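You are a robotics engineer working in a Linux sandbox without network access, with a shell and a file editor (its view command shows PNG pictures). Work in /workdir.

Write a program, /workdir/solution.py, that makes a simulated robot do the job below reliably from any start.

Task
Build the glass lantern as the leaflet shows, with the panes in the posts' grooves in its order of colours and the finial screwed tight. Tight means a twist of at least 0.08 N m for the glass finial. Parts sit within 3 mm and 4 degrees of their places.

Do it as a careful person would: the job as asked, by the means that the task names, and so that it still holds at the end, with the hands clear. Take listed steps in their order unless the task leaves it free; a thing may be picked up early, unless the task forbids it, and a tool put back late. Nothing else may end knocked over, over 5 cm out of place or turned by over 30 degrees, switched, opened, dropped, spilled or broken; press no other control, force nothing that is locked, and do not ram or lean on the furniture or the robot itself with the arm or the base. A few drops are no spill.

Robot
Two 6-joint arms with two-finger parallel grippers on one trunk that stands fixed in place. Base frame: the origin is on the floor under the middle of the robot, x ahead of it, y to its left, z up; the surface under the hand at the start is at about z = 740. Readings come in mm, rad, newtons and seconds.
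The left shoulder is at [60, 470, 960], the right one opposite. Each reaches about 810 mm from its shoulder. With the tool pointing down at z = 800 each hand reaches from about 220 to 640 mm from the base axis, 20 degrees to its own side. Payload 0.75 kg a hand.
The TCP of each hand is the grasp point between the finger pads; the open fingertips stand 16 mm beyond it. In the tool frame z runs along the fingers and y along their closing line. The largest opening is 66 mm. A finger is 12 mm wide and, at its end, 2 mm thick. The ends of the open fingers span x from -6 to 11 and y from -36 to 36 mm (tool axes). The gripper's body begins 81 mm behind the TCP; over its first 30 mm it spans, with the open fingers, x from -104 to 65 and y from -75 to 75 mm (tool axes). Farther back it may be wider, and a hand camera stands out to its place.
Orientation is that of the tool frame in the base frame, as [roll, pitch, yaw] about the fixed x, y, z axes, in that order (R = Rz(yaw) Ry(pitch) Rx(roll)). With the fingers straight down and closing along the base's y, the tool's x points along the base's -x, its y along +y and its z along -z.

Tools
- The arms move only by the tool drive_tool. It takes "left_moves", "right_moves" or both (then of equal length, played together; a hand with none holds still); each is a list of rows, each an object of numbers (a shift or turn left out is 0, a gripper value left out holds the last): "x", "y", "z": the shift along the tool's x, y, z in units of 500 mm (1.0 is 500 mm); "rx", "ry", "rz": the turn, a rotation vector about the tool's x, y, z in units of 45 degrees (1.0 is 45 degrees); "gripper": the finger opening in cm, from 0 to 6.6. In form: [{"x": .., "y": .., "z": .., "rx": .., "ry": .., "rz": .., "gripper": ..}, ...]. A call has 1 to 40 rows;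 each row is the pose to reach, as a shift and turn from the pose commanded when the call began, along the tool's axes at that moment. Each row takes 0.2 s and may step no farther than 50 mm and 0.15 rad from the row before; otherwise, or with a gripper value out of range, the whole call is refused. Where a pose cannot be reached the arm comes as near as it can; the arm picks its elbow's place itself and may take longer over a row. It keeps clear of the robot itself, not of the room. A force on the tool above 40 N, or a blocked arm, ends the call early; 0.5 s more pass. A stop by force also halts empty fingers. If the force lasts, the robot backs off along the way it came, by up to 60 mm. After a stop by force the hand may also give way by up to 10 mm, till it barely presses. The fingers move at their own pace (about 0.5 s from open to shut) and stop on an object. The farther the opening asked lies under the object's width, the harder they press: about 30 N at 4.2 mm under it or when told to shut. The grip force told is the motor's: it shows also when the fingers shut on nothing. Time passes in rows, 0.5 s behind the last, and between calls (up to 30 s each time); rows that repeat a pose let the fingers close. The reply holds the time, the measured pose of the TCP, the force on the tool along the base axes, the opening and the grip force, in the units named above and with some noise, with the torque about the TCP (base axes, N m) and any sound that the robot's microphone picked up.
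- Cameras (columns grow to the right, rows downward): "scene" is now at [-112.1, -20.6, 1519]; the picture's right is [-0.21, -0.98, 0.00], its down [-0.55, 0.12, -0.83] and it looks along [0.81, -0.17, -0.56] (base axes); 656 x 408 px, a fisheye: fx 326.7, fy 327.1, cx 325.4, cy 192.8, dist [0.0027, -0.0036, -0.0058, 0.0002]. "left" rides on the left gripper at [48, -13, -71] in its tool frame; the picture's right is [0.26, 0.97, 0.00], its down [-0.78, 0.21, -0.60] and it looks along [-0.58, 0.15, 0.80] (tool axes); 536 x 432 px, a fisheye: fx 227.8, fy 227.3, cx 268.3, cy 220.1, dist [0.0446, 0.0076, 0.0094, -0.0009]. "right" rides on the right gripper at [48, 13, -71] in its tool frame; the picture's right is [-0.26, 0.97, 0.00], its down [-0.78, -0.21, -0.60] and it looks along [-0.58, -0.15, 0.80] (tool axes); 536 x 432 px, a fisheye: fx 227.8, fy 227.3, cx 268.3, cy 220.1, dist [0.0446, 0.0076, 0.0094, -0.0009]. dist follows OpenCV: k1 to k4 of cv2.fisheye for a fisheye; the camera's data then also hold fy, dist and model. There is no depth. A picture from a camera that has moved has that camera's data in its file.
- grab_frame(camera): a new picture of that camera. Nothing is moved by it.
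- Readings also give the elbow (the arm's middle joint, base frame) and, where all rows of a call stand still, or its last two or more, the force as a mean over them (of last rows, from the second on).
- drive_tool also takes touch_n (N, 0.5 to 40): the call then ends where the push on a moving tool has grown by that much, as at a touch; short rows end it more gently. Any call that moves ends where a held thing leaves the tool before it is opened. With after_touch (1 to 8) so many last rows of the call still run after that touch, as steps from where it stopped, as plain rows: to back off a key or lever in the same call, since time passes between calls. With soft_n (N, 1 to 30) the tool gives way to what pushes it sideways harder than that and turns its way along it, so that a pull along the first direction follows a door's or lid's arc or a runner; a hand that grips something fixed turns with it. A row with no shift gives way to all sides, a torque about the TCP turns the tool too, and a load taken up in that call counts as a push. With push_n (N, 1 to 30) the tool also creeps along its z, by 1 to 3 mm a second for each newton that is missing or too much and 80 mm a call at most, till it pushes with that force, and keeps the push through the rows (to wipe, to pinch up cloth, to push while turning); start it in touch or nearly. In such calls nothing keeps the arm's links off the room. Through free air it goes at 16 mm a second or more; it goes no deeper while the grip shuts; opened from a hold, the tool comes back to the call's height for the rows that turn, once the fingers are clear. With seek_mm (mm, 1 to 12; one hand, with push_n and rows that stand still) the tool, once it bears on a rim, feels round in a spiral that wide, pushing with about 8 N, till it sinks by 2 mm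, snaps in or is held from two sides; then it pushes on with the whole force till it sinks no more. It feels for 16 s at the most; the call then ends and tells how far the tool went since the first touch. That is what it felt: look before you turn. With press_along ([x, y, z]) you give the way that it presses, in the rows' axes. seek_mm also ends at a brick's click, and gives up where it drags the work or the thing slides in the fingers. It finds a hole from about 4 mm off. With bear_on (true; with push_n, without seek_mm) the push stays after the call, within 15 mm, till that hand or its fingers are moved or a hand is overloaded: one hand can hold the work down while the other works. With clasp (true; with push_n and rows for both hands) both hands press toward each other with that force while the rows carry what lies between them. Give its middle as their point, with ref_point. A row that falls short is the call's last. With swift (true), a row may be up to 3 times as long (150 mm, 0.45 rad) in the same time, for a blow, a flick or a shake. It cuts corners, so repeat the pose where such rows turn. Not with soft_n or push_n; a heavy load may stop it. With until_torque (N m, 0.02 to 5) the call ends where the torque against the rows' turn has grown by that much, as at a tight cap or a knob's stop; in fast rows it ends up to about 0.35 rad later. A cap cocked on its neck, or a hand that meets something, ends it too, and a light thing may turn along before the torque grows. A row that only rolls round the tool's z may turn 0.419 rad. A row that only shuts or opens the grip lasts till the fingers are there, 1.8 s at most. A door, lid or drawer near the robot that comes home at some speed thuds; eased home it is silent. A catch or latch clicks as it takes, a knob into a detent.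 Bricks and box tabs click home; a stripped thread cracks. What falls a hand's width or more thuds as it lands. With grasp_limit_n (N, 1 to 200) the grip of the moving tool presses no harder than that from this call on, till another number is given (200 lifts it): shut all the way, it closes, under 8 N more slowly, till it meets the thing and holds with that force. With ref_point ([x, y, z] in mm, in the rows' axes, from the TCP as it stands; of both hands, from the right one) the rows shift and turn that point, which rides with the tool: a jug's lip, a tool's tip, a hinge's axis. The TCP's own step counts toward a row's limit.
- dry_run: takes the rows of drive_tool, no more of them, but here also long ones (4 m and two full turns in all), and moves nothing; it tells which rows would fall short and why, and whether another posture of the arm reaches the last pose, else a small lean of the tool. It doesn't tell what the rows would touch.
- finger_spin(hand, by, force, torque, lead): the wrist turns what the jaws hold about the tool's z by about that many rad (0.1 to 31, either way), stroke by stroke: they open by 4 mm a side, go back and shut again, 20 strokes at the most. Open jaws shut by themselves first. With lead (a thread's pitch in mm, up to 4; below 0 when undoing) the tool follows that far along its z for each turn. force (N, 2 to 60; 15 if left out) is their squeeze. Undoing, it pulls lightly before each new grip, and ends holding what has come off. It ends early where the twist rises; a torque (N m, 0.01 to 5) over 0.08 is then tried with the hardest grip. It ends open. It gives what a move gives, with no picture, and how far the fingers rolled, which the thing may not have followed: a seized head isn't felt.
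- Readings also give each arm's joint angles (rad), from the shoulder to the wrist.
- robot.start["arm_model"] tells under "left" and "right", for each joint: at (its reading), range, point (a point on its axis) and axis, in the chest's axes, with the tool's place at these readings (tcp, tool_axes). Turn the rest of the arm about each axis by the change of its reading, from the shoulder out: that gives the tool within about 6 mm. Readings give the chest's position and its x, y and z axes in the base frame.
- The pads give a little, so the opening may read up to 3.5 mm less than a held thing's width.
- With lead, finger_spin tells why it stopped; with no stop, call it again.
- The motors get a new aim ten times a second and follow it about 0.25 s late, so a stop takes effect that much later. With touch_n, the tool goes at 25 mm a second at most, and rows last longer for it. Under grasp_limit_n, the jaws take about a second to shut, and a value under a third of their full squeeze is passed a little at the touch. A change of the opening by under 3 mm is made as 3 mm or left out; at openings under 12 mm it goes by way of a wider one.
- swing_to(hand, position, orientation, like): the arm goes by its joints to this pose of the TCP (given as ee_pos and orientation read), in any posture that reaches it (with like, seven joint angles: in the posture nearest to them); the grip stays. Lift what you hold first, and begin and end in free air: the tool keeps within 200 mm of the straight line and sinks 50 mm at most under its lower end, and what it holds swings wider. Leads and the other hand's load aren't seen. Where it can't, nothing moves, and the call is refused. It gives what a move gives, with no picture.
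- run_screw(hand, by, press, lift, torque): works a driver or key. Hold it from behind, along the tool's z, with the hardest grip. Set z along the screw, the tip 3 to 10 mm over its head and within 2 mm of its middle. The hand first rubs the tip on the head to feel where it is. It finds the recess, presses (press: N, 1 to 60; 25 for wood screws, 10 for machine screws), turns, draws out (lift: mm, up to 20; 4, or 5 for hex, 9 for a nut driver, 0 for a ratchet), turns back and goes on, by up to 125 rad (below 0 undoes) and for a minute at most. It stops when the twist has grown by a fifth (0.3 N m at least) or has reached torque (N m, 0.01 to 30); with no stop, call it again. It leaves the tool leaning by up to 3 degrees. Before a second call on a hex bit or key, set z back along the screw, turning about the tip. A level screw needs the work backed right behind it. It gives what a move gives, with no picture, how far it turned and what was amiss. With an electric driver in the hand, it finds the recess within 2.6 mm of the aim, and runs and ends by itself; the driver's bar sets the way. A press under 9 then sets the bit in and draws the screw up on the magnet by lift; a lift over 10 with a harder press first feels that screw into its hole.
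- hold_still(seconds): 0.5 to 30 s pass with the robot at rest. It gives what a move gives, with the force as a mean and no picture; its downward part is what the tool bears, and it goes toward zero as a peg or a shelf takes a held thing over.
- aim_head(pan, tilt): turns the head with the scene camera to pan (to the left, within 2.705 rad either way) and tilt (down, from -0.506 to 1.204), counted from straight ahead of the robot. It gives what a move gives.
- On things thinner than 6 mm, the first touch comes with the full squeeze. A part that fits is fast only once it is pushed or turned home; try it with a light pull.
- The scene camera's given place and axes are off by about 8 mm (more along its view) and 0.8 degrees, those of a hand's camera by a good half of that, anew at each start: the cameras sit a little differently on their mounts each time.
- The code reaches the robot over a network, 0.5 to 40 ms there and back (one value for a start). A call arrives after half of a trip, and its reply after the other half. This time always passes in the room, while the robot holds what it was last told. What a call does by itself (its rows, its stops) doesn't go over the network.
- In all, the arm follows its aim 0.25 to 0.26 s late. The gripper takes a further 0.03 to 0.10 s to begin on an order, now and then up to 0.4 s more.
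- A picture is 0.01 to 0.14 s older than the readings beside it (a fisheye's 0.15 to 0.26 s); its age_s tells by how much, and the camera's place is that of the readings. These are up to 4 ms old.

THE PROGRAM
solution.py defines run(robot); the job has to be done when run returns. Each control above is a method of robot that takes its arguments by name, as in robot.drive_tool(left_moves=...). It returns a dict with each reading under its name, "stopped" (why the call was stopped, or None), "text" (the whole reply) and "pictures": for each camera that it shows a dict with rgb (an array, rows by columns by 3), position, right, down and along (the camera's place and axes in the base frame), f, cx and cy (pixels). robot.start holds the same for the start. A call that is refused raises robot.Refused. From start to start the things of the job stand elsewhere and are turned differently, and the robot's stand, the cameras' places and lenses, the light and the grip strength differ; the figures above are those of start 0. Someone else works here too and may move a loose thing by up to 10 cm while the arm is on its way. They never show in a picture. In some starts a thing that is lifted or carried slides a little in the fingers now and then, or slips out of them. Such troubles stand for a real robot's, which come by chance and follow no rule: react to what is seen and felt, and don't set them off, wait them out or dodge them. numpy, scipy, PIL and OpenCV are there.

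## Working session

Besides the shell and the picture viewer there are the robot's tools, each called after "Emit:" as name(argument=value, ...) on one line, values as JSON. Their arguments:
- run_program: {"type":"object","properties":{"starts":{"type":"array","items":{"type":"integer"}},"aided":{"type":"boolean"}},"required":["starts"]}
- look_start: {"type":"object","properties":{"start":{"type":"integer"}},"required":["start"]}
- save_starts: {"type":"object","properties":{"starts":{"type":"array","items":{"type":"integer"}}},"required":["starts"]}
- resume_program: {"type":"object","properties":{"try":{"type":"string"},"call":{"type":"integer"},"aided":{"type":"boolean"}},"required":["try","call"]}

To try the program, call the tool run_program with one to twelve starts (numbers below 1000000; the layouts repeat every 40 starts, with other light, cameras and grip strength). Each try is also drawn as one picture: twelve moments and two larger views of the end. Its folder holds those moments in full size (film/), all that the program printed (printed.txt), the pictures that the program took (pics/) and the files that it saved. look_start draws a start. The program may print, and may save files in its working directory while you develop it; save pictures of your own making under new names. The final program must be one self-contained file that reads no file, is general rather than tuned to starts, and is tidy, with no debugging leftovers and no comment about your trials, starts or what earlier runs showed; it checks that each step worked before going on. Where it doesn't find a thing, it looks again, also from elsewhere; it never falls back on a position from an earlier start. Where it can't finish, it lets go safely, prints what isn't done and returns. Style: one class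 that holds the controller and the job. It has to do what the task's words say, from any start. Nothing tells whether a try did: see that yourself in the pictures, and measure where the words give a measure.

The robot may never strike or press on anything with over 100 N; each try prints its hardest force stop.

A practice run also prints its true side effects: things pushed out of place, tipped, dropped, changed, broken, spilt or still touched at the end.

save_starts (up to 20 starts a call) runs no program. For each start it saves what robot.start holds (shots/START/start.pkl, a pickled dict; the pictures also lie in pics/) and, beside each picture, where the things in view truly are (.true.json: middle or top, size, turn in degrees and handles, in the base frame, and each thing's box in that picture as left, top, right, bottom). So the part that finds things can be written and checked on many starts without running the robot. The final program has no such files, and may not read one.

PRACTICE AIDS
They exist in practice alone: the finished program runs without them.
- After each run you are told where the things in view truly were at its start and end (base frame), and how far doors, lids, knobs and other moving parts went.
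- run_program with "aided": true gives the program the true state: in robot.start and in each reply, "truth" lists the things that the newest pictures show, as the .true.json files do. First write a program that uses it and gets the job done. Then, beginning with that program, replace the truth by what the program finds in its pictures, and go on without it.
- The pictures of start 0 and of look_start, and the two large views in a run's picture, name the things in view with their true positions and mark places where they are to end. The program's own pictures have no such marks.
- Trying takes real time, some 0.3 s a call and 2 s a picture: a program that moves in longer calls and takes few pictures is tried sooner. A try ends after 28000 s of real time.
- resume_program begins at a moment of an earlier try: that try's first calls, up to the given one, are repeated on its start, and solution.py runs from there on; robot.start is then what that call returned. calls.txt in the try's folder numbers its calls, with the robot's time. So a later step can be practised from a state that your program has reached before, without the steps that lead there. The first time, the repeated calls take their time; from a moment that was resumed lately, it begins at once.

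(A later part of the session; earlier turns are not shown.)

```bash
cd /workdir && cat src/c_vision.py src/d_move.py
```

```text
    # ------------------------------------------------------------------ seeing

    def picture(self, camera):
        """A new picture, with maps of its colours and of the distance to edges of eight directions."""
        data = self.robot.grab_frame(camera=camera)["pictures"][camera]
        if camera == "scene":
            axes = Rotation.from_matrix(np.c_[data["right"], data["down"], data["along"]])
            self.nodes["head"].pose = frame(data["position"], axes.as_rotvec())
        rgb = cv2.GaussianBlur(np.asarray(data["rgb"], np.float32), (0, 0), 0.6)
        view = SimpleNamespace(camera=camera, dist=data["dist"], focal=np.array([data["f"], data["fy"]]),
                               centre=np.array([data["cx"], data["cy"]]), pose=self.pose(camera),
                               rgb=rgb, robot=self.robot_solids(camera))
        rows, columns = np.mgrid[:rgb.shape[0], :rgb.shape[1]]
        view.open = np.hypot(columns - data["cx"], rows - data["cy"]) < 1.13 * data["f"]
        view.open[:4], view.open[-4:], view.open[:, :4], view.open[:, -4:] = False, False, False, False

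        dx, dy = (cv2.Sobel(100 * np.log(rgb + 30), cv2.CV_32F, *d) for d in ((1, 0), (0, 1)))
        edge = cv2.Canny(dx.astype(np.int16), dy.astype(np.int16), 20, 36, L2gradient=True) > 0
        normal = 0.5 * np.arctan2(2 * (dx * dy).sum(2), (dx * dx - dy * dy).sum(2))
        view.gaps = np.stack([cv2.distanceTransform(
            np.uint8(~(edge & (np.abs(wrap(normal - i * np.pi / 8, np.pi)) < 0.4))), cv2.DIST_L2, 3) for i in range(8)])

        if camera not in self.casts:
            top = grid(np.arange(270, 650, 10), np.arange(-450, 451, 10), (TABLE,))
            at = pixels(view, project(view, carry(inv(view.pose), top)))
            tones = rgb[at][view.open[at]]
            self.casts[camera] = np.median(tones[tones[:, 2] >= np.median(tones[:, 2])], axis=0)
        even = rgb / self.casts[camera]
        plain = rgb[view.open & (even.max(2) < 1.15 * even.min(2))]
        white = np.median(plain[plain[:, 1] > 0.6 * np.percentile(plain[:, 1], 95)], axis=0)
        logs = np.log((rgb + 4) / white)
        tint = np.dstack([logs.mean(2), logs[..., 0] - logs[..., 1], logs[..., 1] - logs[..., 2]])
        view.colours = {name: 1 / (1 + (np.square((tint - mean) / spread).sum(2) / 4) ** 2)
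                        for name, (mean, spread) in COLOURS.items()}
        view.colours["glass"] = np.max([view.colours[c] for c in AROUND], axis=0)
        return view

    def marks(self, view, names, pose, spacing=3.0):
        """Edge points and coloured points of the parts that show if the first has this pose in the camera."""
        eye, back = inv(pose)[:3, 3], inv(self.pose(names[0]))
        edges, paint = [], {}
        for name in names:
            node, m = self.nodes[name], back @ self.pose(name)
            edges.append(carry(m, node.shape.edges))
            for body in node.shape.outlines:
                corners = carry(m, body.corners)
                order = cv2.convexHull(np.float32(project(view, carry(pose, corners))), returnPoints=False)[:, 0]
                edges.append(rim(corners[order]))
            for colour, points in node.shape.paint.items():
                paint.setdefault(node.colour or colour, []).append(carry(m, points))
        edges = np.concatenate(edges)
        cuts = edges[:, :1] + np.linspace(0, 1, 5)[:, None] * (edges[:, 1:] - edges[:, :1])
        edges = np.stack([cuts[:, :-1], cuts[:, 1:]], 2).reshape(-1, 2, 3)
        ends = project(view, carry(pose, edges))
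        lengths = np.linalg.norm(ends[:, 1] - ends[:, 0], axis=1) + 1e-6
        points, runs = along(edges, lengths, int(np.clip(lengths.sum() / spacing, 30, 600)))

        own = [placed(body, back) for body in self.solids(names)]
        to_part = inv(view.pose @ pose)
        others = [placed(body, to_part) for body in self.solids(self.parts(names))]
        robot = [placed(body, to_part) for body in view.robot]

        def shows(p):
            inside = view.open[pixels(view, project(view, carry(pose, p)))]
            return inside & ~hidden(eye, p, others, -0.3) & ~hidden(eye, p, robot, 1.5)

        facing = ~hidden(eye, points, own, -0.3)
        keep = facing & shows(points)
        paint = {colour: np.concatenate(p) for colour, p in paint.items()}
        return SimpleNamespace(points=points[keep], runs=runs[keep], share=keep.sum() / max(facing.sum(), 1),
                               paint={colour: p[shows(p)] for colour, p in paint.items()})

    def rate(self, view, marks, poses, slack, usable=None):
        """How well each of many poses fits, from 0 to 1, by edges within some pixels and by colour."""
        usable = view.open if usable is None else usable
        hits = count = 0
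        for colour, points in marks.paint.items():
            at = pixels(view, project(view, carry(poses, points)))
            hits, count = hits + (view.colours[colour][at] * usable[at]).sum(1), count + usable[at].sum(1)
        by_colour = (hits + 0.15) / (count + 0.5)
        if slack is None:
            return by_colour, count
        step = slice(None, None, 1 + len(marks.points) // 160)
        uv = project(view, carry(poses, marks.points[step]))
        run = project(view, carry(poses, (marks.points + marks.runs)[step])) - uv
        way = np.rint(np.arctan2(run[..., 1], run[..., 0]) * 8 / np.pi + 4).astype(int) % 8
        at = pixels(view, uv)
        by_edges = (usable[at] / (1 + np.square(view.gaps[(way,) + at] / slack))).sum(1) / (usable[at].sum(1) + 2)
        return 0.65 * by_edges + 0.35 * by_colour, count

    def anneal(self, rate, guesses, spread, slack):
        """Improves a crowd of guesses with ever finer steps; gives them back, the best first."""
        while True:
            scores = rate(guesses, max(slack, 1.2))
            order = np.argsort(-scores)
            if slack < 1.2:
                return guesses[order], scores[order]
            slack, spread, best = slack * 0.55, spread * 0.55, guesses[order[:50]]
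            steps = self.random.normal(size=(500, guesses.shape[1])) @ spread.T
            guesses = np.r_[best, np.tile(best, (10, 1)) + steps]

    def edge_offsets(self, view, uv, normals, reach):
        """Pixels along each normal to the nearest clear edge, and that edge's strength."""
        steps = np.arange(-reach - 1.5, reach + 1.51, 0.5)
        profile = 0
        for aside in (-1, 0, 1):
            at = np.float32((uv + aside * normals[:, ::-1] * (-1, 1))[:, None] + steps[:, None] * normals[:, None])
            profile = profile + cv2.remap(view.rgb, at[..., 0], at[..., 1], cv2.INTER_CUBIC) / 3
        profile = 100 * profile / (profile.mean(1, keepdims=True) + 30)
        slope, steps = np.linalg.norm(profile[:, 3:] - profile[:, :-3], axis=2) / 1.5, steps[1:-2] + 0.25
        peaks = np.where((slope[:, 1:-1] >= slope[:, :-2]) & (slope[:, 1:-1] > slope[:, 2:]), slope[:, 1:-1], 0)
        i, k = (np.sqrt(peaks) * np.exp(-np.square(steps[1:-1] / reach))).argmax(1), np.arange(len(uv))
        a, b, c = slope[k, i], slope[k, i + 1], slope[k, i + 2]
        return steps[i + 1] + np.clip(0.25 * (a - c) / np.minimum(a - 2 * b + c, -1e-6), -0.5, 0.5), peaks[k, i]

    def refine(self, view, marks, prior, doubt, shift):
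        """Draws a pose (as a shift from the prior) onto the edges; also gives what the edges tell about it."""
        stiffness = np.linalg.inv(doubt)
        for reach in (3.0, 2.0, 1.5, 1.5):
            pose = prior @ twist(shift)
            uv = project(view, carry(pose, marks.points))
            run = project(view, carry(pose, marks.points + 0.1 * marks.runs)) - uv
            normals = run[:, ::-1] * (-1, 1) / (np.linalg.norm(run, axis=1)[:, None] + 1e-9)
            nudges = np.array([0.01, 0.01, 0.01, 1e-4, 1e-4, 1e-4])
            moved = project(view, carry(pose @ twist(np.diag(nudges)), marks.points)) - uv
            slopes = ((moved * normals).sum(2) / nudges[:, None]).T
            offsets, strength = self.edge_offsets(view, uv, normals, reach)
            trust, step = np.clip((strength - 2.5) / 5, 0, 1), np.zeros(6)
            for _ in range(3):
                weights = trust / (1 + np.square((offsets - slopes @ step) / (0.45 * reach))) ** 2 / 0.8
                told = slopes.T @ (slopes * weights[:, None])
                step = np.linalg.solve(told + stiffness, slopes.T @ (weights * offsets) - stiffness @ shift)
            shift = shift + step
        return shift, told, np.mean((strength > 3) * np.exp(-np.square(offsets - slopes @ step)))

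    def fit(self, view, marks, prior, doubt):
        """The best pose near the prior, or None if too little of the part is in sight."""
        if len(marks.points) < 12:
            return None
        spread = np.linalg.cholesky(doubt)
        stiffness = np.linalg.inv(doubt)
        uv = project(view, carry(np.r_[prior @ twist(spread.T), [prior]], marks.points))
        blur = np.sqrt(np.square(uv[:6] - uv[6]).sum((0, 2)).mean())

        def rate(shifts, slack):
            return self.rate(view, marks, prior @ twist(shifts), slack)[0] - 0.004 * (shifts @ stiffness * shifts).sum(1)

        def settle(start):
            shift, told, quality = self.refine(view, marks, prior, doubt, start)
            colour, count = self.rate(view, marks, (prior @ twist(shift))[None], None)
            colour, surprise = colour[0] if np.any(count) else 0.5, shift @ stiffness @ shift
            return SimpleNamespace(shift=shift, told=told, quality=quality, colour=colour, surprise=surprise,
                                   score=quality + 0.3 * colour - 0.004 * surprise)

        best = settle(np.zeros(6))
        if blur > 1.0:
            guesses = 1.3 * self.random.normal(size=(int(min(150 * blur, 2000)), 6)) @ spread.T
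            starts = list(self.anneal(rate, guesses, 0.8 * spread, 0.5 * blur)[0][[0, 10]])
            lengthwise = best.shift + np.outer(np.linspace(-3, 3, 90), np.eye(6)[2] * np.sqrt(doubt[2, 2]))
            starts.append(lengthwise[rate(lengthwise, 2.0).argmax()])
            best = max([best] + [settle(start) for start in starts], key=lambda f: f.score)
        return best

    def believe(self, view, name, prior, doubt, fit, floor):
        """Puts a fit into the filter, which trusts it no better than the floor (mm)."""
        told = fit.told + 1e-3 * np.linalg.inv(doubt)
        noise = np.linalg.inv(told)
        measured = fit.shift + noise @ np.linalg.solve(doubt, fit.shift)
        g = self.sensitivity(view.camera, name)
        self.correct(g, measured, noise + np.diag(np.square([floor] * 3 + [floor / 100] * 3)))
        view.pose = self.pose(view.camera)

    def match(self, view, names, floor=0.1, jumped=False):
        """Measures parts as one body.  True if seen, False if missing, None if out of sight."""
        node = self.nodes[names[0]]
        prior, doubt = self.between(view.camera, names[0]), self.doubt(view.camera, names[0])
        marks = self.marks(view, names, prior)
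        fit = self.fit(view, marks, prior, doubt) if marks.share > 0.25 or len(marks.points) > 50 else None
        if fit is None:
            return None
        if not jumped and (fit.quality < 0.55 or node.parent in TOOLS):
            jump = self.jump(names[0])
            other = self.fit(view, marks, prior, doubt + jump)
            if other.score > fit.score + 0.04 and other.quality > 0.5:
                self.note("jump", names[0], other.shift, fit.score, other.score)
                node.pose = node.pose @ twist(jump @ np.linalg.solve(doubt + jump, other.shift))
                self.cov[node.slot, node.slot] += jump
                return self.match(view, names, floor, True)
        seen = fit.quality > 0.45 and fit.quality + fit.colour > 0.8 and fit.surprise < 60
        self.report(view, names[0], marks, fit, seen)
        if seen:
            self.believe(view, names[0], prior, doubt, fit, floor)
        return seen

    def jump(self, name):
        """How far a part may have gone unnoticed: slid between the fingers, been pushed, or rocked in its seat."""
        node = self.nodes[name]
        if node.parent in TOOLS:
            spread = adjoint(inv(node.pose) @ frame(PAD)) * (3, 0.3, 7, 0.01, 0.08, 0.01)
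        elif node.parent is None:
            spread = np.diag((6, 6, 0, 0, 0, 0.06 * bool(node.shape.period)))
        else:
            spread = np.diag((1, 1, 2, 0.04, 0.04, 0.04))
        return spread @ spread.T

    def look(self, camera, *wanted):
        """Takes a picture and measures the large things in it, then the wanted parts.  Tells what was seen."""
        view = self.picture(camera)
        if camera in SIDE and self.doubt(camera, f"{camera} tool")[:3, :3].trace() > 9:
            self.match_fingers(view)
        large = [n for n in LARGE if self.nodes[n].found and self.nodes[n].parent is None]
        if large and self.doubt(camera, large[0])[3:5, 3:5].trace() > 0.01 ** 2:
            self.match(view, [m for n in large for m in self.family(n)], 2.0)
        view.seen = {}
        for name in large:
            whole = name.endswith("stand")
            view.seen[name] = self.match(view, self.family(name) if whole else [name], 1.0 if whole else 0.1)
        for name in wanted:
            if name not in view.seen:
                view.seen[name] = self.match(view, [name])
        return view

    def report(self, *a):
        pass

    def match_fingers(self, view):
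        """Measures how the camera sits on its hand, by the fingers in its picture."""
        tool, edges = f"{view.camera} tool", FINGER_EDGES + (0, self.opening[view.camera] / 2, 0)
        edges = np.r_[edges, edges * (1, -1, 1)]
        points, runs = along(edges, np.linalg.norm(edges[:, 1] - edges[:, 0], axis=1), 200)
        marks = SimpleNamespace(points=points, runs=runs, paint={}, share=1)
        prior, doubt = self.between(view.camera, tool), self.doubt(view.camera, tool)
        fit = self.fit(view, marks, prior, doubt)
        self.report(view, tool, marks, fit, fit.quality > 0.4)
        if fit.quality > 0.4:
            self.believe(view, tool, prior, doubt, fit, 0.4)

    def search(self, name, views):
        """The likeliest pose of a part on the table by several pictures at once, and its likeness there."""
        node, names = self.nodes[name], self.family(name)
        back, paint, edges = inv(self.pose(name)), {}, []
        for n in names:
            edges.append(carry(back @ self.pose(n), self.nodes[n].shape.edges))
            for colour, points in self.nodes[n].shape.paint.items():
                paint.setdefault(self.nodes[n].colour or colour, []).append(carry(back @ self.pose(n), points))
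        edges = np.concatenate(edges)
        points, runs = along(edges, np.linalg.norm(edges[:, 1] - edges[:, 0], axis=1), 150 if node.shape.period else 24)
        marks = SimpleNamespace(points=points, runs=runs, paint={c: np.concatenate(p) for c, p in paint.items()})
        total = sum(len(p) for p in marks.paint.values())

        masks = []
        for view in views:
            covered = np.uint8(~view.open)
            for body in self.solids(self.parts(names)) + view.robot:
                corners = carry(inv(view.pose), np.maximum(body.corners, (-np.inf, -np.inf, TABLE + 18)))
                pairs = corners[:, None] + np.linspace(0, 1, 4)[:, None, None, None] * (corners - corners[:, None])
                ahead = pairs[pairs[..., 2] > 5]
                if len(ahead):
                    cv2.fillConvexPoly(covered, cv2.convexHull(np.int32(project(view, ahead))), 1)
            masks.append(cv2.dilate(covered, np.ones((3, 3), np.uint8)) == 0)

        def rate(guesses, slack):
            poses = frame(guesses * (1, 1, 0) + (0, 0, TABLE), guesses * (0, 0, 1))
            rated = [self.rate(v, marks, inv(v.pose) @ poses, slack, m) for v, m in zip(views, masks)]
            return sum(s * n for s, n in rated) / (sum(n for _, n in rated) + 0.3 * total)

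        step, period = (10, node.shape.period) if node.shape.period else (4, 0.1)
        guesses = grid(np.arange(180, 760, step), np.arange(-520, 580, step),
                       heading(self.pose(name)) + np.arange(-period / 2, period / 2, 0.2))
        scores = np.concatenate([rate(part, None) for part in np.array_split(guesses, 1 + len(guesses) // 4000)])
        guesses, finds = guesses[np.argsort(-scores)], []
        for _ in range(1 if node.shape.period else 4):
            x, y, yaw = self.anneal(rate, guesses[:800], np.diag([step, step, 0.15]), 4.0)[0][0]
            finds.append(upright(x, y, TABLE, yaw))
            guesses = guesses[np.hypot(guesses[:, 0] - x, guesses[:, 1] - y) > 35]
        likeness = [self.likeness(name, views, pose) for pose in finds]
        self.report_search(name, finds, likeness)
        return finds[np.argmax(likeness)], max(likeness)

    def likeness(self, name, views, pose):
        """How well edges and colours show the part in this pose, from 0 to 2, over the pictures that have it in sight."""
        doubt, marks = np.diag(np.square((4, 4, 1, 0.004, 0.004, 0.02))), []
        with self.imagine(name, pose):
            for view in views:
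                prior = inv(view.pose) @ pose
                shown = self.marks(view, self.family(name), prior)
                if shown.share > 0.4 and (fit := self.fit(view, shown, prior, doubt)):
                    marks.append(fit.quality + fit.colour)
        return sum(marks) / (len(marks) + 0.05)

    def report_search(self, *a):
        pass

    def enter_parts(self):
        """The parts of the kit, and how posts and panes stand in their stands."""
        for name in ("plinth", "roof", "post stand", "pane stand", "tea light", "finial"):
            self.add(name, None, np.eye(4), np.zeros(6), name)
        for name, x in zip(POSTS, (-82.5, -27.5, 27.5, 82.5)):
            self.add(name, "post stand", upright(x, 0, 8), (0.7, 0.7, 0.2, 0.012, 0.012, 0.03), "post")
            self.nodes[name].notches = np.zeros(4)
        for name, (x, y, _) in zip(PANES, square(55.5, 39, 0)):
            self.add(name, "pane stand", upright(x, y, 6), (1.5, 1.0, 0.2, 0.03, 0.003, 0.015), "pane")
        for name, kind in PLACES.items():
            self.add(name, None, np.eye(4), np.zeros(6), kind)

    # ------------------------------------------------------------------ moving

    def angles(self, hand, tool=None):
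        """True joint angles: the present ones, or those for a tool pose."""
        if tool is None:
            return self.joints[hand] + self.nodes[f"{hand} arm"].offset
        return inverse(hand, inv(self.pose(f"{hand} shoulder")) @ tool)

    def tool_at(self, hand, q):
        return self.pose(f"{hand} shoulder") @ forward(hand, q)[0]

    def tool(self, hand):
        return self.pose(f"{hand} tool")

    def send(self, hand, commands, grip=None, **options):
        """Plays commanded joint angles as rows.  Tells if they ended at a touch that was waited for."""
        back = inv(forward(hand, self.aim[hand])[0])
        rows = []
        for q in commands:
            step = untwist(back @ forward(hand, q)[0]) / np.repeat((500, np.pi / 4), 3)
            rows.append(dict(zip(("x", "y", "z", "rx", "ry", "rz"), step.tolist())))
            if grip is not None:
                rows[-1]["gripper"] = float(grip) / 10
        stop = self.play(hand, rows, commands[-1], **options)
        if stop and not ("touch_n" in options and "left the tool" not in stop):
            raise Setback(stop)
        return bool(stop)

    def play(self, hand, rows, end, **options):
        stop = self.take(self.robot.drive_tool(**{f"{hand}_moves": rows}, **options))["stopped"]
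        self.aim[hand] = self.joints[hand] if stop else end
        return stop

    def roll(self, hand, angle, step, **options):
        """Turns the wrist alone toward an angle, counted clockwise from above.  Tells if a twist stopped it."""
        sign = -SIDE[hand]
        turn = np.clip(angle - sign * self.aim[hand][5], -36 * step, 36 * step)
        turns = np.r_[np.linspace(0, turn, 2 + int(abs(turn) / step))[1:], turn, turn]
        rows = [{"rz": float(t / (np.pi / 4))} for t in turns]
        stop = self.play(hand, rows, self.aim[hand] + sign * turn * np.eye(6)[5], **options)
        if stop and "torque" not in stop:
            raise Setback(stop)
        return bool(stop)

    def drive(self, hand, path, grip=None, free=True, pace=40.0, **options):
        """Follows true joint angles, leading each joint by as much as it sticks.  Tells if no touch ended that."""
        offset = self.nodes[f"{hand} arm"].offset
        at = before = self.joints[hand]
        commands = [self.aim[hand]]
        for q in path:
            change = q - offset - at
            goal = np.where(np.abs(change) > 0.0008, q - offset - SAG + STICK * np.sign(change), commands[-1])
            at = np.where(np.abs(change) > 0.0008, q - offset, at)
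            last, count = commands[-1], 1
            while True:
                tools = [forward(hand, last + (goal - last) * i / count)[0] for i in range(count + 1)]
                steps = np.array([untwist(inv(a) @ b) for a, b in zip(tools, tools[1:])])
                need = max(np.linalg.norm(steps[:, :3], axis=1).max() / pace, np.linalg.norm(steps[:, 3:], axis=1).max() / 0.135)
                if need <= 1:
                    break
                count = max(count + 1, int(count * need))
            commands += [last + (goal - last) * (i + 1) / count for i in range(count)]
        commands = commands[1:] + commands[-1:]
        for start in range(0, len(commands), 40):
            if self.send(hand, commands[start:start + 40], grip, **options):
                return False
        if free:
            gain = np.clip(0.45 + 5 * np.abs(at - before).max(), 0, 1)
            self.aim[hand] = commands[-1] + gain * (self.joints[hand] - at)
        return True

    def line(self, hand, start, end, step=20.0):
        """Joint angles along a straight line between two tool poses."""
        shift = untwist(inv(start) @ end)
        count = int(max(np.linalg.norm(shift[:3]) / step, np.linalg.norm(shift[3:]) / 0.1)) + 1
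        return [self.angles(hand, start @ twist(shift * (i + 1) / count)) for i in range(count)]

    def pushing(self, hand, tool, point, force):
        """The pose to aim at for the soft arm to push with this force at this point while the tool stays."""
        q = self.angles(hand, tool)
        _, points, axes = forward(hand, q)
        return self.tool_at(hand, q + np.cross(axes, point - points) @ force / STIFFNESS)

    def slide(self, hand, end, step=20.0, **options):
        self.drive(hand, self.line(hand, self.tool(hand), end, step), **options)

    def grip(self, hand, opening, **options):
        self.send(hand, [self.aim[hand]] * 3, opening, **options)
        return self.opening[hand]

    def room(self, hand, without=()):
        """The parts that an arm must keep off, and the one that it holds."""
        held = self.family(f"{hand} tool")[1:]
        names = self.parts(list(without) + held)
        cloud = np.concatenate([np.zeros((1, 3))] + [carry(self.pose(n), self.nodes[n].shape.cloud) for n in names])
        load = [placed(body, self.between(f"{hand} tool", n)) for n in self.parts() if n in held
                for body in self.nodes[n].shape.solids]
        return SimpleNamespace(cloud=cloud, load=load)

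    def clearance(self, hand, q, cloud, bodies):
        """Least distance of bodies on the tool, and of the arm itself, from points and from the table."""
        tool, points, _ = forward(hand, q)
        shoulder = self.pose(f"{hand} shoulder")
        tool, points = shoulder @ tool, carry(shoulder, points)
        near, least = carry(inv(tool), cloud), 60.0
        for body in bodies:
            within = near[((near > body.corners.min(0) - least) & (near < body.corners.max(0) + least)).all(1)]
            if len(within):
                least = min(least, (within @ body.faces[:, :3].T + body.faces[:, 3]).max(1).min())
            least = min(least, (body.corners @ tool[2, :3]).min() + tool[2, 3] - TABLE + 4)
        for a, b in ((points[2], points[3]), (points[3], tool[:3, 3] - 120 * tool[:3, 2])):
            t = np.clip((cloud - a) @ (b - a) / ((b - a) @ (b - a)), 0, 1)
            least = min(least, np.linalg.norm(cloud - a - t[:, None] * (b - a), axis=1).min() - 55, b[2] - TABLE - 55)
        return least

    def travel(self, hand, end, grip=None):
        """Goes to a tool pose through free air: straight in the joints, or else over the top."""
        room, start = self.room(hand), self.angles(hand)
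        low, high = np.array([JOINT_LOW, JOINT_HIGH]) + self.nodes[f"{hand} arm"].offset
        goal = np.clip(self.angles(hand, end), low, high)
        bodies = gripper_solids(hand, self.opening[hand]) + room.load
        needed = min(20, *(self.clearance(hand, q, room.cloud, bodies) - 3 for q in (start, goal)))

        def raised(q, height):
            return np.clip(self.angles(hand, upright(z=height) @ self.tool_at(hand, q)), low, high)

        def drawn_in(q, share):
            return q + share * (self.angles(hand, self.parking(hand)) - q) * (0, 1, 1, 0, 0, 0)

        routes = [[]] + [[raised(start, h), raised(goal, h)] for h in (30, 60, 100, 150)]
        routes += [[raised(start, h), drawn_in(raised(start, h), 0.7), drawn_in(raised(goal, h), 0.7), raised(goal, h)]
                   for h in (60, 150)]
        best, best_gap = None, -np.inf
        for route in routes:
            stops = [start, *route, goal]
            gap = min(self.clearance(hand, a + (b - a) * t, room.cloud, bodies) for a, b in zip(stops, stops[1:])
                      for t in np.linspace(0, 1, 3 + int(np.abs(b - a).max() / 0.05)))
            if gap > best_gap:
                best, best_gap = stops, gap
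            if gap >= needed:
                break
        if best_gap < min(needed, 5):
            raise Setback("there is no free way for the arm")
        self.drive(hand, best[1:], grip)

    def rise_clear(self, hand):
        """Draws the hand straight up until it is free."""
        room = self.room(hand)
        bodies = gripper_solids(hand, self.opening[hand]) + room.load
        for height in range(20, 160, 15):
            end = upright(z=height) @ self.tool(hand)
            if self.clearance(hand, self.angles(hand, end), room.cloud, bodies) > 12:
                break
        self.slide(hand, end, 6)

    def parking(self, hand):
        return upright(260, 470 * SIDE[hand], 1050, -0.87 * SIDE[hand]) @ leaning(0.7)

    def park(self, hand):
        self.travel(hand, self.parking(hand))

    def unfold(self):
        """Takes both arms aside, out of the head's sight."""
        for hand in SIDE:
            self.aim[hand] = self.joints[hand] - SAG
            self.drive(hand, [self.angles(hand, self.parking(hand))], OPEN)
        self.take(self.robot.aim_head(pan=0.0, tilt=0.87))
```

```bash
cd /workdir && cat src/e_plan.py src/f_find.py
```

```text
    # ------------------------------------------------------------------ planning

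    def ease(self, hand, tools, rise=0.0):
        """How far within the joints' ranges each tool pose is, also if raised.  Half a unit is plenty."""
        back = inv(self.pose(f"{hand} shoulder"))
        q = np.array([inverse(hand, back @ upright(z=z) @ tools) for z in {0.0, rise}]) - self.nodes[f"{hand} arm"].offset
        return np.minimum((np.minimum(q - JOINT_LOW, JOINT_HIGH - q) * (3, 4, 0.82, 3, 1.5, 3)).min((0, -1)), 0.55)

    def rate_grasps(self, hand, name, seats, rise, options=None):
        """How good each grasp is for taking a part from where it is to each of the seats; -1 if out of reach."""
        options = options or self.nodes[name].grasps
        return worth(np.minimum(self.ease(hand, self.pose(name) @ options.poses, 35),
                                self.ease(hand, seats[..., None, :, :] @ options.poses, rise)), options)

    def plan(self, name, seats, rise, finish=None, base=None, bonus=0.0, options=None, without=()):
        """The best hand, grasp and seat (on the base) with room for the gripper at both ends; None if there is none."""
        options, hands, places = options or self.nodes[name].grasps, list(SIDE), self.pose(base) @ seats
        if not len(seats):
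            return None
        scores = np.array([self.rate_grasps(hand, name, places, rise, options) for hand in hands])
        turns = Rotation.from_matrix(places[:, :3, :3] @ self.pose(name)[:3, :3].T).magnitude()
        merit = np.where(scores > -1, scores + (bonus - 0.01 * turns)[:, None], -np.inf)
        cloud = self.room("left", [*self.family(name), *without]).cloud

        def has_room(hand, tool):
            return self.clearance(hand, self.angles(hand, tool), cloud, gripper_solids(hand, options.opening)) > 4

        for _ in range(400):
            i, j, k = np.unravel_index(merit.argmax(), merit.shape)
            hand, grasp = hands[i], options.poses[k]
            if merit[i, j, k] == -np.inf:
                break
            if not has_room(hand, self.pose(name) @ grasp):
                merit[i, :, k] = -np.inf
            elif has_room(hand, places[j] @ grasp):
                return SimpleNamespace(name=name, hand=hand, grasp=grasp, options=options, seat=seats[j],
                                       finish=finish, score=scores[i, j, k], merit=merit[i, j, k])
            merit[i, j, k] = -np.inf
        return None

    def gap(self, name, places, other, poses):
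        """How far apart two parts would be on the table in these poses, taken as rectangles."""
        def beyond(m, own, far):
            return (np.abs(m[..., :2, 3]) - own.half - np.abs(m[..., :2, :2]) @ far.half).max(-1)

        m, shapes = inv(places) @ poses, (self.nodes[name].shape, self.nodes[other].shape)
        return np.maximum(beyond(m, *shapes), beyond(inv(m), *shapes[::-1]))

    def gaps(self, name, places, others):
        return np.min([self.gap(name, places, n, self.pose(n)) for n in others], 0)

    def on_table(self, name, places):
        corners = carry(places, square(*self.nodes[name].shape.half, 0))
        return (corners[..., 0] > np.polyval(self.front, corners[..., 1])).all(1)

    def rate_sites(self):
        """Places for the plinth, the present one first, and what speaks against each for posts and finial."""
        x, y, yaw = grid(np.arange(290, 420, 12), np.arange(-120, 80, 12), np.arange(9) * QUARTER / 9).T
        sites = upright(x, y, TABLE, yaw)
        sites = np.r_[[self.pose("plinth")], sites[self.on_table("plinth", sites) & (self.gaps("plinth", sites, ["post stand"]) > 18)]]
        posts = [loss(self.rate_grasps("left", name, sites[:, None] @ POST_SEATS, 35).max(-1)) for name in POSTS]
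        total = 0.5 * np.min([sum(posts[i][:, k] for i, k in enumerate(order)) for order in permutations(range(4))], 0)
        screwing = {hand: loss(self.ease(hand, sites @ upright(z=205) @ leaning(0), 30)) for hand in SIDE}
        total += 3 * np.minimum(*screwing.values()) + 0.4 * screwing["left" if self.pose("finial")[1, 3] > 0 else "right"]
        total[1:] += 0.06 * 3 ** self.moves["plinth"]
        total[1:] += 0.08 * sum(self.gaps("plinth", sites[1:], [n]) < 15 for n in LOOSE if self.nodes[n].parent is None)
        return sites, total

    def rate_stand_places(self):
        """Places for the pane stand, the present one first, and what speaks against each for the parts behind it.

        It is moved mainly along its length, so that a push on its end can take it back."""
        stand, home = self.pose("pane stand"), self.pose("stand's home")

        def hindrance(name):
            plan = self.plan(name, self.pose(name)[None], 35, without=PANES if name == "finial" else ())
            return 2 * min(plan.score + 0.1 if plan else -0.9, 0) ** 2

        behind = [n for n in SMALL if self.nodes[n].parent is None and self.pose(n)[0, 3] > home[0, 3]
                  and self.gaps("pane stand", stand, [n]) < 120 and hindrance(n) > 0.02]
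        towards = np.sign((inv(home) @ (SHOULDER[0], -SHOULDER[1], TABLE, 1))[:2])
        length, across, turn = grid((0, 60, 100, 140, 180), (-38, -20, 0, 20, 38), (-0.28, 0, 0.28)).T
        places = home @ upright(yaw=turn) @ upright(length * towards[0], across * towards[1])
        places = np.r_[[stand], places[self.on_table("pane stand", places) & (self.gaps("pane stand", places, ["post stand"]) > 15)]]
        total = np.linalg.norm((places - stand)[:, :2, ::3] * (0.3, 0.0004), axis=1).sum(1)
        total[1:] += 0.08 * 3 ** self.moves["pane stand"]
        for i, place in enumerate(places):
            with self.imagine("pane stand", place):
                total[i] += sum(map(hindrance, behind))
        return places, total

    def choose_layout(self):
        """Where the pane stand and the plinth should be for the arms to reach all that they need."""
        (sites, by_site), (places, by_place), options = self.rate_sites(), self.rate_stand_places(), self.grasps["pane"]
        slots = np.array([self.nodes[self.pane(colour)].pose for colour in AROUND])
        fitting = self.ease("right", sites[:, None, None] @ PANE_SEATS[:, None] @ options.poses, 125).reshape(len(sites), 4, 2, -1)
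        site_free = self.gaps("plinth", sites, ["pane stand"]) > 12
        totals = by_place[:, None] + by_site
        for total, place in zip(totals, places):
            taking = self.ease("right", place @ slots[:, None] @ options.poses, 35)
            panes = [loss(worth(np.minimum(ease, fitting), options).max((2, 3))) for ease in taking]
            total += np.min([sum(panes[i][:, (i + k) % 4] for i in range(4)) for k in range(4)], 0)
            back = place @ upright((inv(place) @ self.pose("stand's home"))[0, 3])
            gaps = np.minimum(*(self.gap("plinth", sites, "pane stand", m) for m in (place, back)))
            place_free = self.gaps("pane stand", place, ["plinth"]) > 8
            total += 0.002 * np.maximum(50 - gaps, 0) + 99 * ~(site_free | place_free)
            total += 99 * (gaps < np.where(np.arange(len(sites)), 18, 8))
        i, k = np.unravel_index(totals.argmin(), totals.shape)
        return places[i], sites[k]

    def plan_lay_out(self):
        """The next move that sets the table up for building, if any."""
        stand = self.pose("pane stand")
        if not self.moves["pane stand"]:
            self.nodes["stand's home"].pose = stand
        goal, site = self.nodes["stand's goal"].pose, self.nodes["site"].pose = self.choose_layout()
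        pull, move = not np.allclose(goal, stand), not np.allclose(site, self.pose("plinth"))
        plans = []
        for name in LOOSE:
            if self.nodes[name].parent is None and (
                    self.gaps("plinth", site, [name]) < (45 if name == "finial" else 15 if move else 0)
                    or pull and self.gaps("pane stand", goal, [name]) < 25):
                plans.append(self.plan_aside(name))
        if move and self.gaps("plinth", site, ["pane stand"]) > 12:
            plans.append(self.plan("plinth", site @ QUARTERS, 30, self.set_down))
        if pull and self.gaps("pane stand", goal, ["plinth"]) > 8:
            slots = [self.nodes[n].pose for n in PANES]
            edges = np.array([m @ upright(yaw=np.pi * ((m[0, 3] > 0) == (m[0, 0] > 0))) for m in slots])
            plans.append(self.plan("pane stand", goal[None], 35, self.drag, options=held_at(self.grasps["pulling"], edges)))
        if not (move or pull) and (plan := self.plan_loose("finial")) and plan.finish == self.set_down and plan.score > 0.25:
            plans.append(plan)
        return next(filter(None, plans), None)

    def plan_return(self):
        """A push that takes the pane stand back to where it stood, if it is far from there."""
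        way = untwist(self.between("pane stand", "stand's home"))
        if not 0 < self.moves["pane stand"] < 6 or np.hypot(*way[:2]) < 42 or abs(way[0]) < 15:
            return None
        end = upright(yaw=np.pi * (way[0] < 0)) @ upright(-108)
        place = self.pose("pane stand") @ upright(way[0], np.clip(way[1], *np.multiply((-0.12, 0.12), abs(way[0]))))
        return self.plan("pane stand", place[None], 35, self.drag, options=held_at(self.grasps["pushing"], end[None]))

    def plan_aside(self, name, least=-9.0):
        """Takes a loose part to a free place from where it can be fitted with at least this score."""
        x, y, yaw = grid(np.arange(280, 510, 25), np.arange(-400, 401, 25), np.arange(4) * QUARTER).T
        places = upright(x, y, TABLE, yaw)
        gaps = np.minimum(self.gaps(name, places, [*self.parts([name]), *PLACES]), self.gaps(name, places, ["site"]) - 45)
        free = self.on_table(name, upright(-15) @ places) & (gaps > 20)
        places, gaps, taking = places[free], gaps[free], self.nodes[name].grasps
        fitting, use = self.grasps["screwing"] if name == "finial" else taking, -1
        for hand in SIDE:
            there = self.ease(hand, self.pose("site") @ SEATS[name][:, None] @ fitting.poses, 30).max(0)
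            direct = worth(np.minimum(self.ease(hand, places[:, None] @ fitting.poses, 35), there), fitting)
            relayed = worth(np.minimum(self.ease(hand, places[:, None] @ taking.poses, 35), there.max()), taking)
            use = np.maximum(use, np.maximum(direct.max(1), relayed.max(1) - 0.4))
        return self.plan(name, places[use > least], 30, self.set_down, bonus=(use + 0.003 * np.minimum(gaps, 50))[use > least])

    def plan_loose(self, name):
        """Fits the tea light, the roof or the finial, by way of a better place if need be."""
        finish, options = (self.start_thread, self.grasps["screwing"]) if name == "finial" else (self.insert, None)
        plan = self.plan(name, SEATS[name], 30, finish, "plinth", options=options)
        score = plan.score if plan else -1
        return (self.plan_aside(name, score + 0.12) if score < 0.2 else None) or plan

    def socket(self, post):
        return np.linalg.norm(POST_SEATS[:, :2, 3] - self.nodes[post].pose[:2, 3], axis=1).argmin()

    def is_fitted(self, post):
        return post in self.seated and abs(wrap(heading(self.nodes[post].pose) - self.socket(post) * QUARTER)) < 0.7

    def plan_post(self):
        """The post to move next: the hardest one of the best pairing of posts and sockets.

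        A post may go by way of another socket, or first be set in the wrong way round, to be taken anew."""
        taken = {self.socket(n): n for n in POSTS if n in self.seated}
        plans, losses = {}, {}
        for name, k in product(POSTS, range(4)):
            seats, bonus = POST_SEATS[k] @ QUARTERS, np.array([0, -0.5, -0.65, -0.5])
            if taken.get(k) == name:
                bonus[np.einsum("kij,ij->k", seats, self.nodes[name].pose).argmax()] = -np.inf
            if taken.get(k) == name and self.is_fitted(name):
                losses[name, k] = 0
            elif plan := self.plan(name, seats, 35, self.insert, "plinth", bonus):
                plans[name, k], losses[name, k] = plan, loss(plan.merit) + 0.25 * self.is_fitted(name)
        sockets = min(permutations(range(4)), key=lambda order: sum(losses.get(pair, 9) for pair in zip(POSTS, order)))
        plans = [plans[name, k] for name, k in zip(POSTS, sockets) if (name, k) in plans and taken.get(k, name) == name]
        return min(plans, key=lambda plan: (plan.name not in self.seated, plan.merit), default=None)

    def pane(self, colour):
        return next(name for name in PANES if self.nodes[name].colour == colour)

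    def plan_pane(self):
        """The next pane in the leaflet's order.  The first one's side is chosen to suit them all."""
        def plan_for(colour, turn):
            seats = PANE_SEATS.reshape(4, 2, 4, 4)[(AROUND.index(colour) + turn) % 4]
            return self.plan(self.pane(colour), seats, 125, self.glaze, "plinth")

        def total(turn):
            return sum(loss(plan.score) if plan else 9 for plan in (plan_for(c, turn) for c in AROUND))

        if not self.seated & set(PANES):
            self.turn = min(range(4), key=total)
        return plan_for(next(c for c in FITTING if self.pane(c) not in self.seated), self.turn)

    def next_plan(self):
        """What to take next and what to do with it, in the leaflet's order; None if it is out of reach."""
        if not self.seated & set(POSTS) and (plan := self.plan_lay_out()):
            return plan
        self.nodes["site"].pose = self.pose("plinth")
        if "tea light" not in self.seated:
            return self.plan_loose("tea light")
        if not all(map(self.is_fitted, POSTS)):
            return self.plan_post()
        if not self.seated >= set(PANES):
            return self.plan_pane()
        if self.nodes["finial"].parent == "roof":
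            return self.plan("finial", self.pose("finial")[None], 30, self.tighten, options=self.grasps["screwing"])
        finial = self.plan_loose("finial")
        if finial and finial.finish == self.set_down:
            return finial
        return self.plan_return() or (finial if "roof" in self.seated else self.plan_loose("roof"))

    # ------------------------------------------------------------------ finding

    def survey(self):
        """Finds the table's edge and all parts, and tells the panes' colours and the posts' grooves."""
        views = [self.picture("scene")]
        self.read_front(views[0])
        for name in LARGE:
            self.locate(name, views)
            self.match(views[0], self.family(name), 1.0)
        views += [self.look(hand) for hand in SIDE]
        views.append(self.inspect("right", "pane stand", 0.0))
        self.read_colours(views)
        views += [self.inspect("left", "post stand", side) for side in (-0.7, 0.7)]
        for name in POSTS:
            self.read_grooves(views[-2:], name)
        for name in SMALL:
            self.locate(name, views)

    def report_votes(self, *a):
        pass

    def peer(self, hand, point, towards):
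        """Looks down at a point on the table, roughly along a heading."""
        yaw, tilt, distance = grid(towards + np.linspace(-0.4, 0.4, 5), (0.3, 0.5, 0.7), (140, 180, 220)).T
        tools = upright(*point, TABLE + 100, yaw) @ leaning(tilt) @ upright(z=-distance)
        merit = self.ease(hand, tools) - 0.002 * distance - 0.3 * np.abs(yaw - towards) - 0.1 * tilt
        self.call_in(hand)
        self.travel(hand, tools[np.where(tools[:, 2, 3] > TABLE + 200, merit, -np.inf).argmax()])
        return self.look(hand, *[n for n in SMALL if self.nodes[n].found and self.nodes[n].parent is None])

    def inspect(self, hand, name, side):
        """Looks at a stand from above its front, and from this far round to the side."""
        stand = self.pose(name)
        view = self.peer(hand, stand[:2, 3], wrap(heading(stand) - QUARTER, np.pi) + side)
        if not view.seen[name]:
            self.doubtful.add(name)
            raise Setback(f"the {name} is not seen where it should be")
        return view

    def locate(self, name, views):
        """Searches for a part in these pictures, then in more from all over the table, till the find is beyond doubt."""
        node, peered = self.nodes[name], []
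        spots = [self.pose(name)[:2, 3]] * node.found + [(640, -170), (600, -320), (380, -200), (600, 200), (380, 200)]
        while True:
            pose, likeness = self.search(name, views)
            if likeness > (1.2 if name in LARGE else 1.33) or not spots:
                break
            fresh = likeness > 1.1 and all(np.linalg.norm(pose[:2, 3] - spot) > 40 for spot in peered)
            x, y = pose[:2, 3] if fresh else spots.pop(0)
            hand = "left" if y > 0 else "right"
            peered.append((x, y))
            views.append(self.peer(hand, (x, y), np.arctan2(y - SIDE[hand] * SHOULDER[1], x - SHOULDER[0])))
        if likeness < 1.1:
            raise Setback(f"the {name} cannot be found")
        self.reset(name, None, pose, (12, 12, 0.2, 0.001, 0.001, 0.06 * bool(node.shape.period)))
        for member in self.family(name):
            self.nodes[member].found = True

    def read_front(self, view):
        """The table's front edge as a line x(y): the middle one of the lines through its steps from dark to bright."""
        xs, ys = np.arange(170, 370, 2.0), np.arange(-400, 401, 40.0)
        at = pixels(view, project(view, carry(inv(view.pose), grid(xs, ys, (TABLE,)))))
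        tone = view.rgb[at].mean(1).reshape(len(xs), -1)
        edge = xs[2:-2][(tone[4:] - tone[:-4]).argmax(0)]
        slope = np.median((edge[10:] - edge[:-10]) / (ys[10:] - ys[:-10]))
        self.front = (slope, np.median(edge - slope * ys))

    def read_colours(self, views):
        votes = np.zeros((4, 4))
        for view, (i, name) in product(views, enumerate(PANES)):
            pose = inv(view.pose) @ self.pose(name)
            at = pixels(view, project(view, carry(pose, self.marks(view, [name], pose).paint["glass"])))
            votes[i] += [view.colours[colour][at].sum() for colour in AROUND]
        best = max(permutations(range(4)), key=lambda order: votes[range(4), order].sum())
        for name, k in zip(PANES, best):
            self.nodes[name].colour = AROUND[k]
        self.report_votes(votes)

    def read_grooves(self, views, name):
        """Turns a post's model so that its grooves lie where the top has shown notches so far.  Tells if it had to."""
        node = self.nodes[name]
        kept, notches = node.pose, node.notches
        for view in views:
            best, pose = 0, None
            for quarter in QUARTERS:
                node.pose = kept @ quarter
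                prior = inv(view.pose) @ self.pose(name)
                marks = self.marks(view, [name], prior)
                fit = self.fit(view, marks, prior, self.doubt(view.camera, name))
                if fit and len(marks.points) * (fit.quality - 0.4) > best:
                    best, pose = len(marks.points) * (fit.quality - 0.4), prior @ twist(fit.shift) @ inv(quarter)
            if pose is None or hidden(view.pose[:3, 3], carry(view.pose @ pose, square(9, 9, POST_LENGTH)), view.robot, 0).any():
                continue
            spots = np.r_[square(5.5, 5.5, POST_LENGTH)[None], carry(QUARTERS, square(0.7, 1, POST_LENGTH, 6.5))]
            tones = np.log(view.rgb[pixels(view, project(view, carry(pose, spots)))] + 10)
            notches += np.linalg.norm(tones[1:] - np.median(tones[0], axis=0), axis=2).mean(1) ** 0.5
        turn = (notches + np.roll(notches, -1)).argmax()
        self.note("grooves", name, notches * 10, turn)
        node.pose, node.notches = kept @ QUARTERS[turn], np.roll(notches, -turn)
        return turn > 0

    def find(self, hand, *names):
        """Measures parts with the hand's camera."""
        view = self.last_view = self.look(hand, *names)
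        for name in names:
            if not view.seen[name]:
                self.doubtful.add(name)
                raise Setback(f"the {name} is not seen where it should be")
        return view

    def review(self):
        """Looks the table over afresh, with both arms aside, and searches for what is not where it was."""
        loose = [n for n in LARGE + SMALL if self.nodes[n].parent is None]
        views = [self.look(camera, *[n for n in loose if self.nodes[n].found]) for camera in ("scene", *SIDE)]
        for name in loose:
            seen = [view.seen.get(name) for view in views]
            if name in self.doubtful or seen.count(True) < seen.count(False):
                self.locate(name, views + [self.last_view] * (name in self.doubtful and self.last_view is not None))
        self.doubtful.clear()
```

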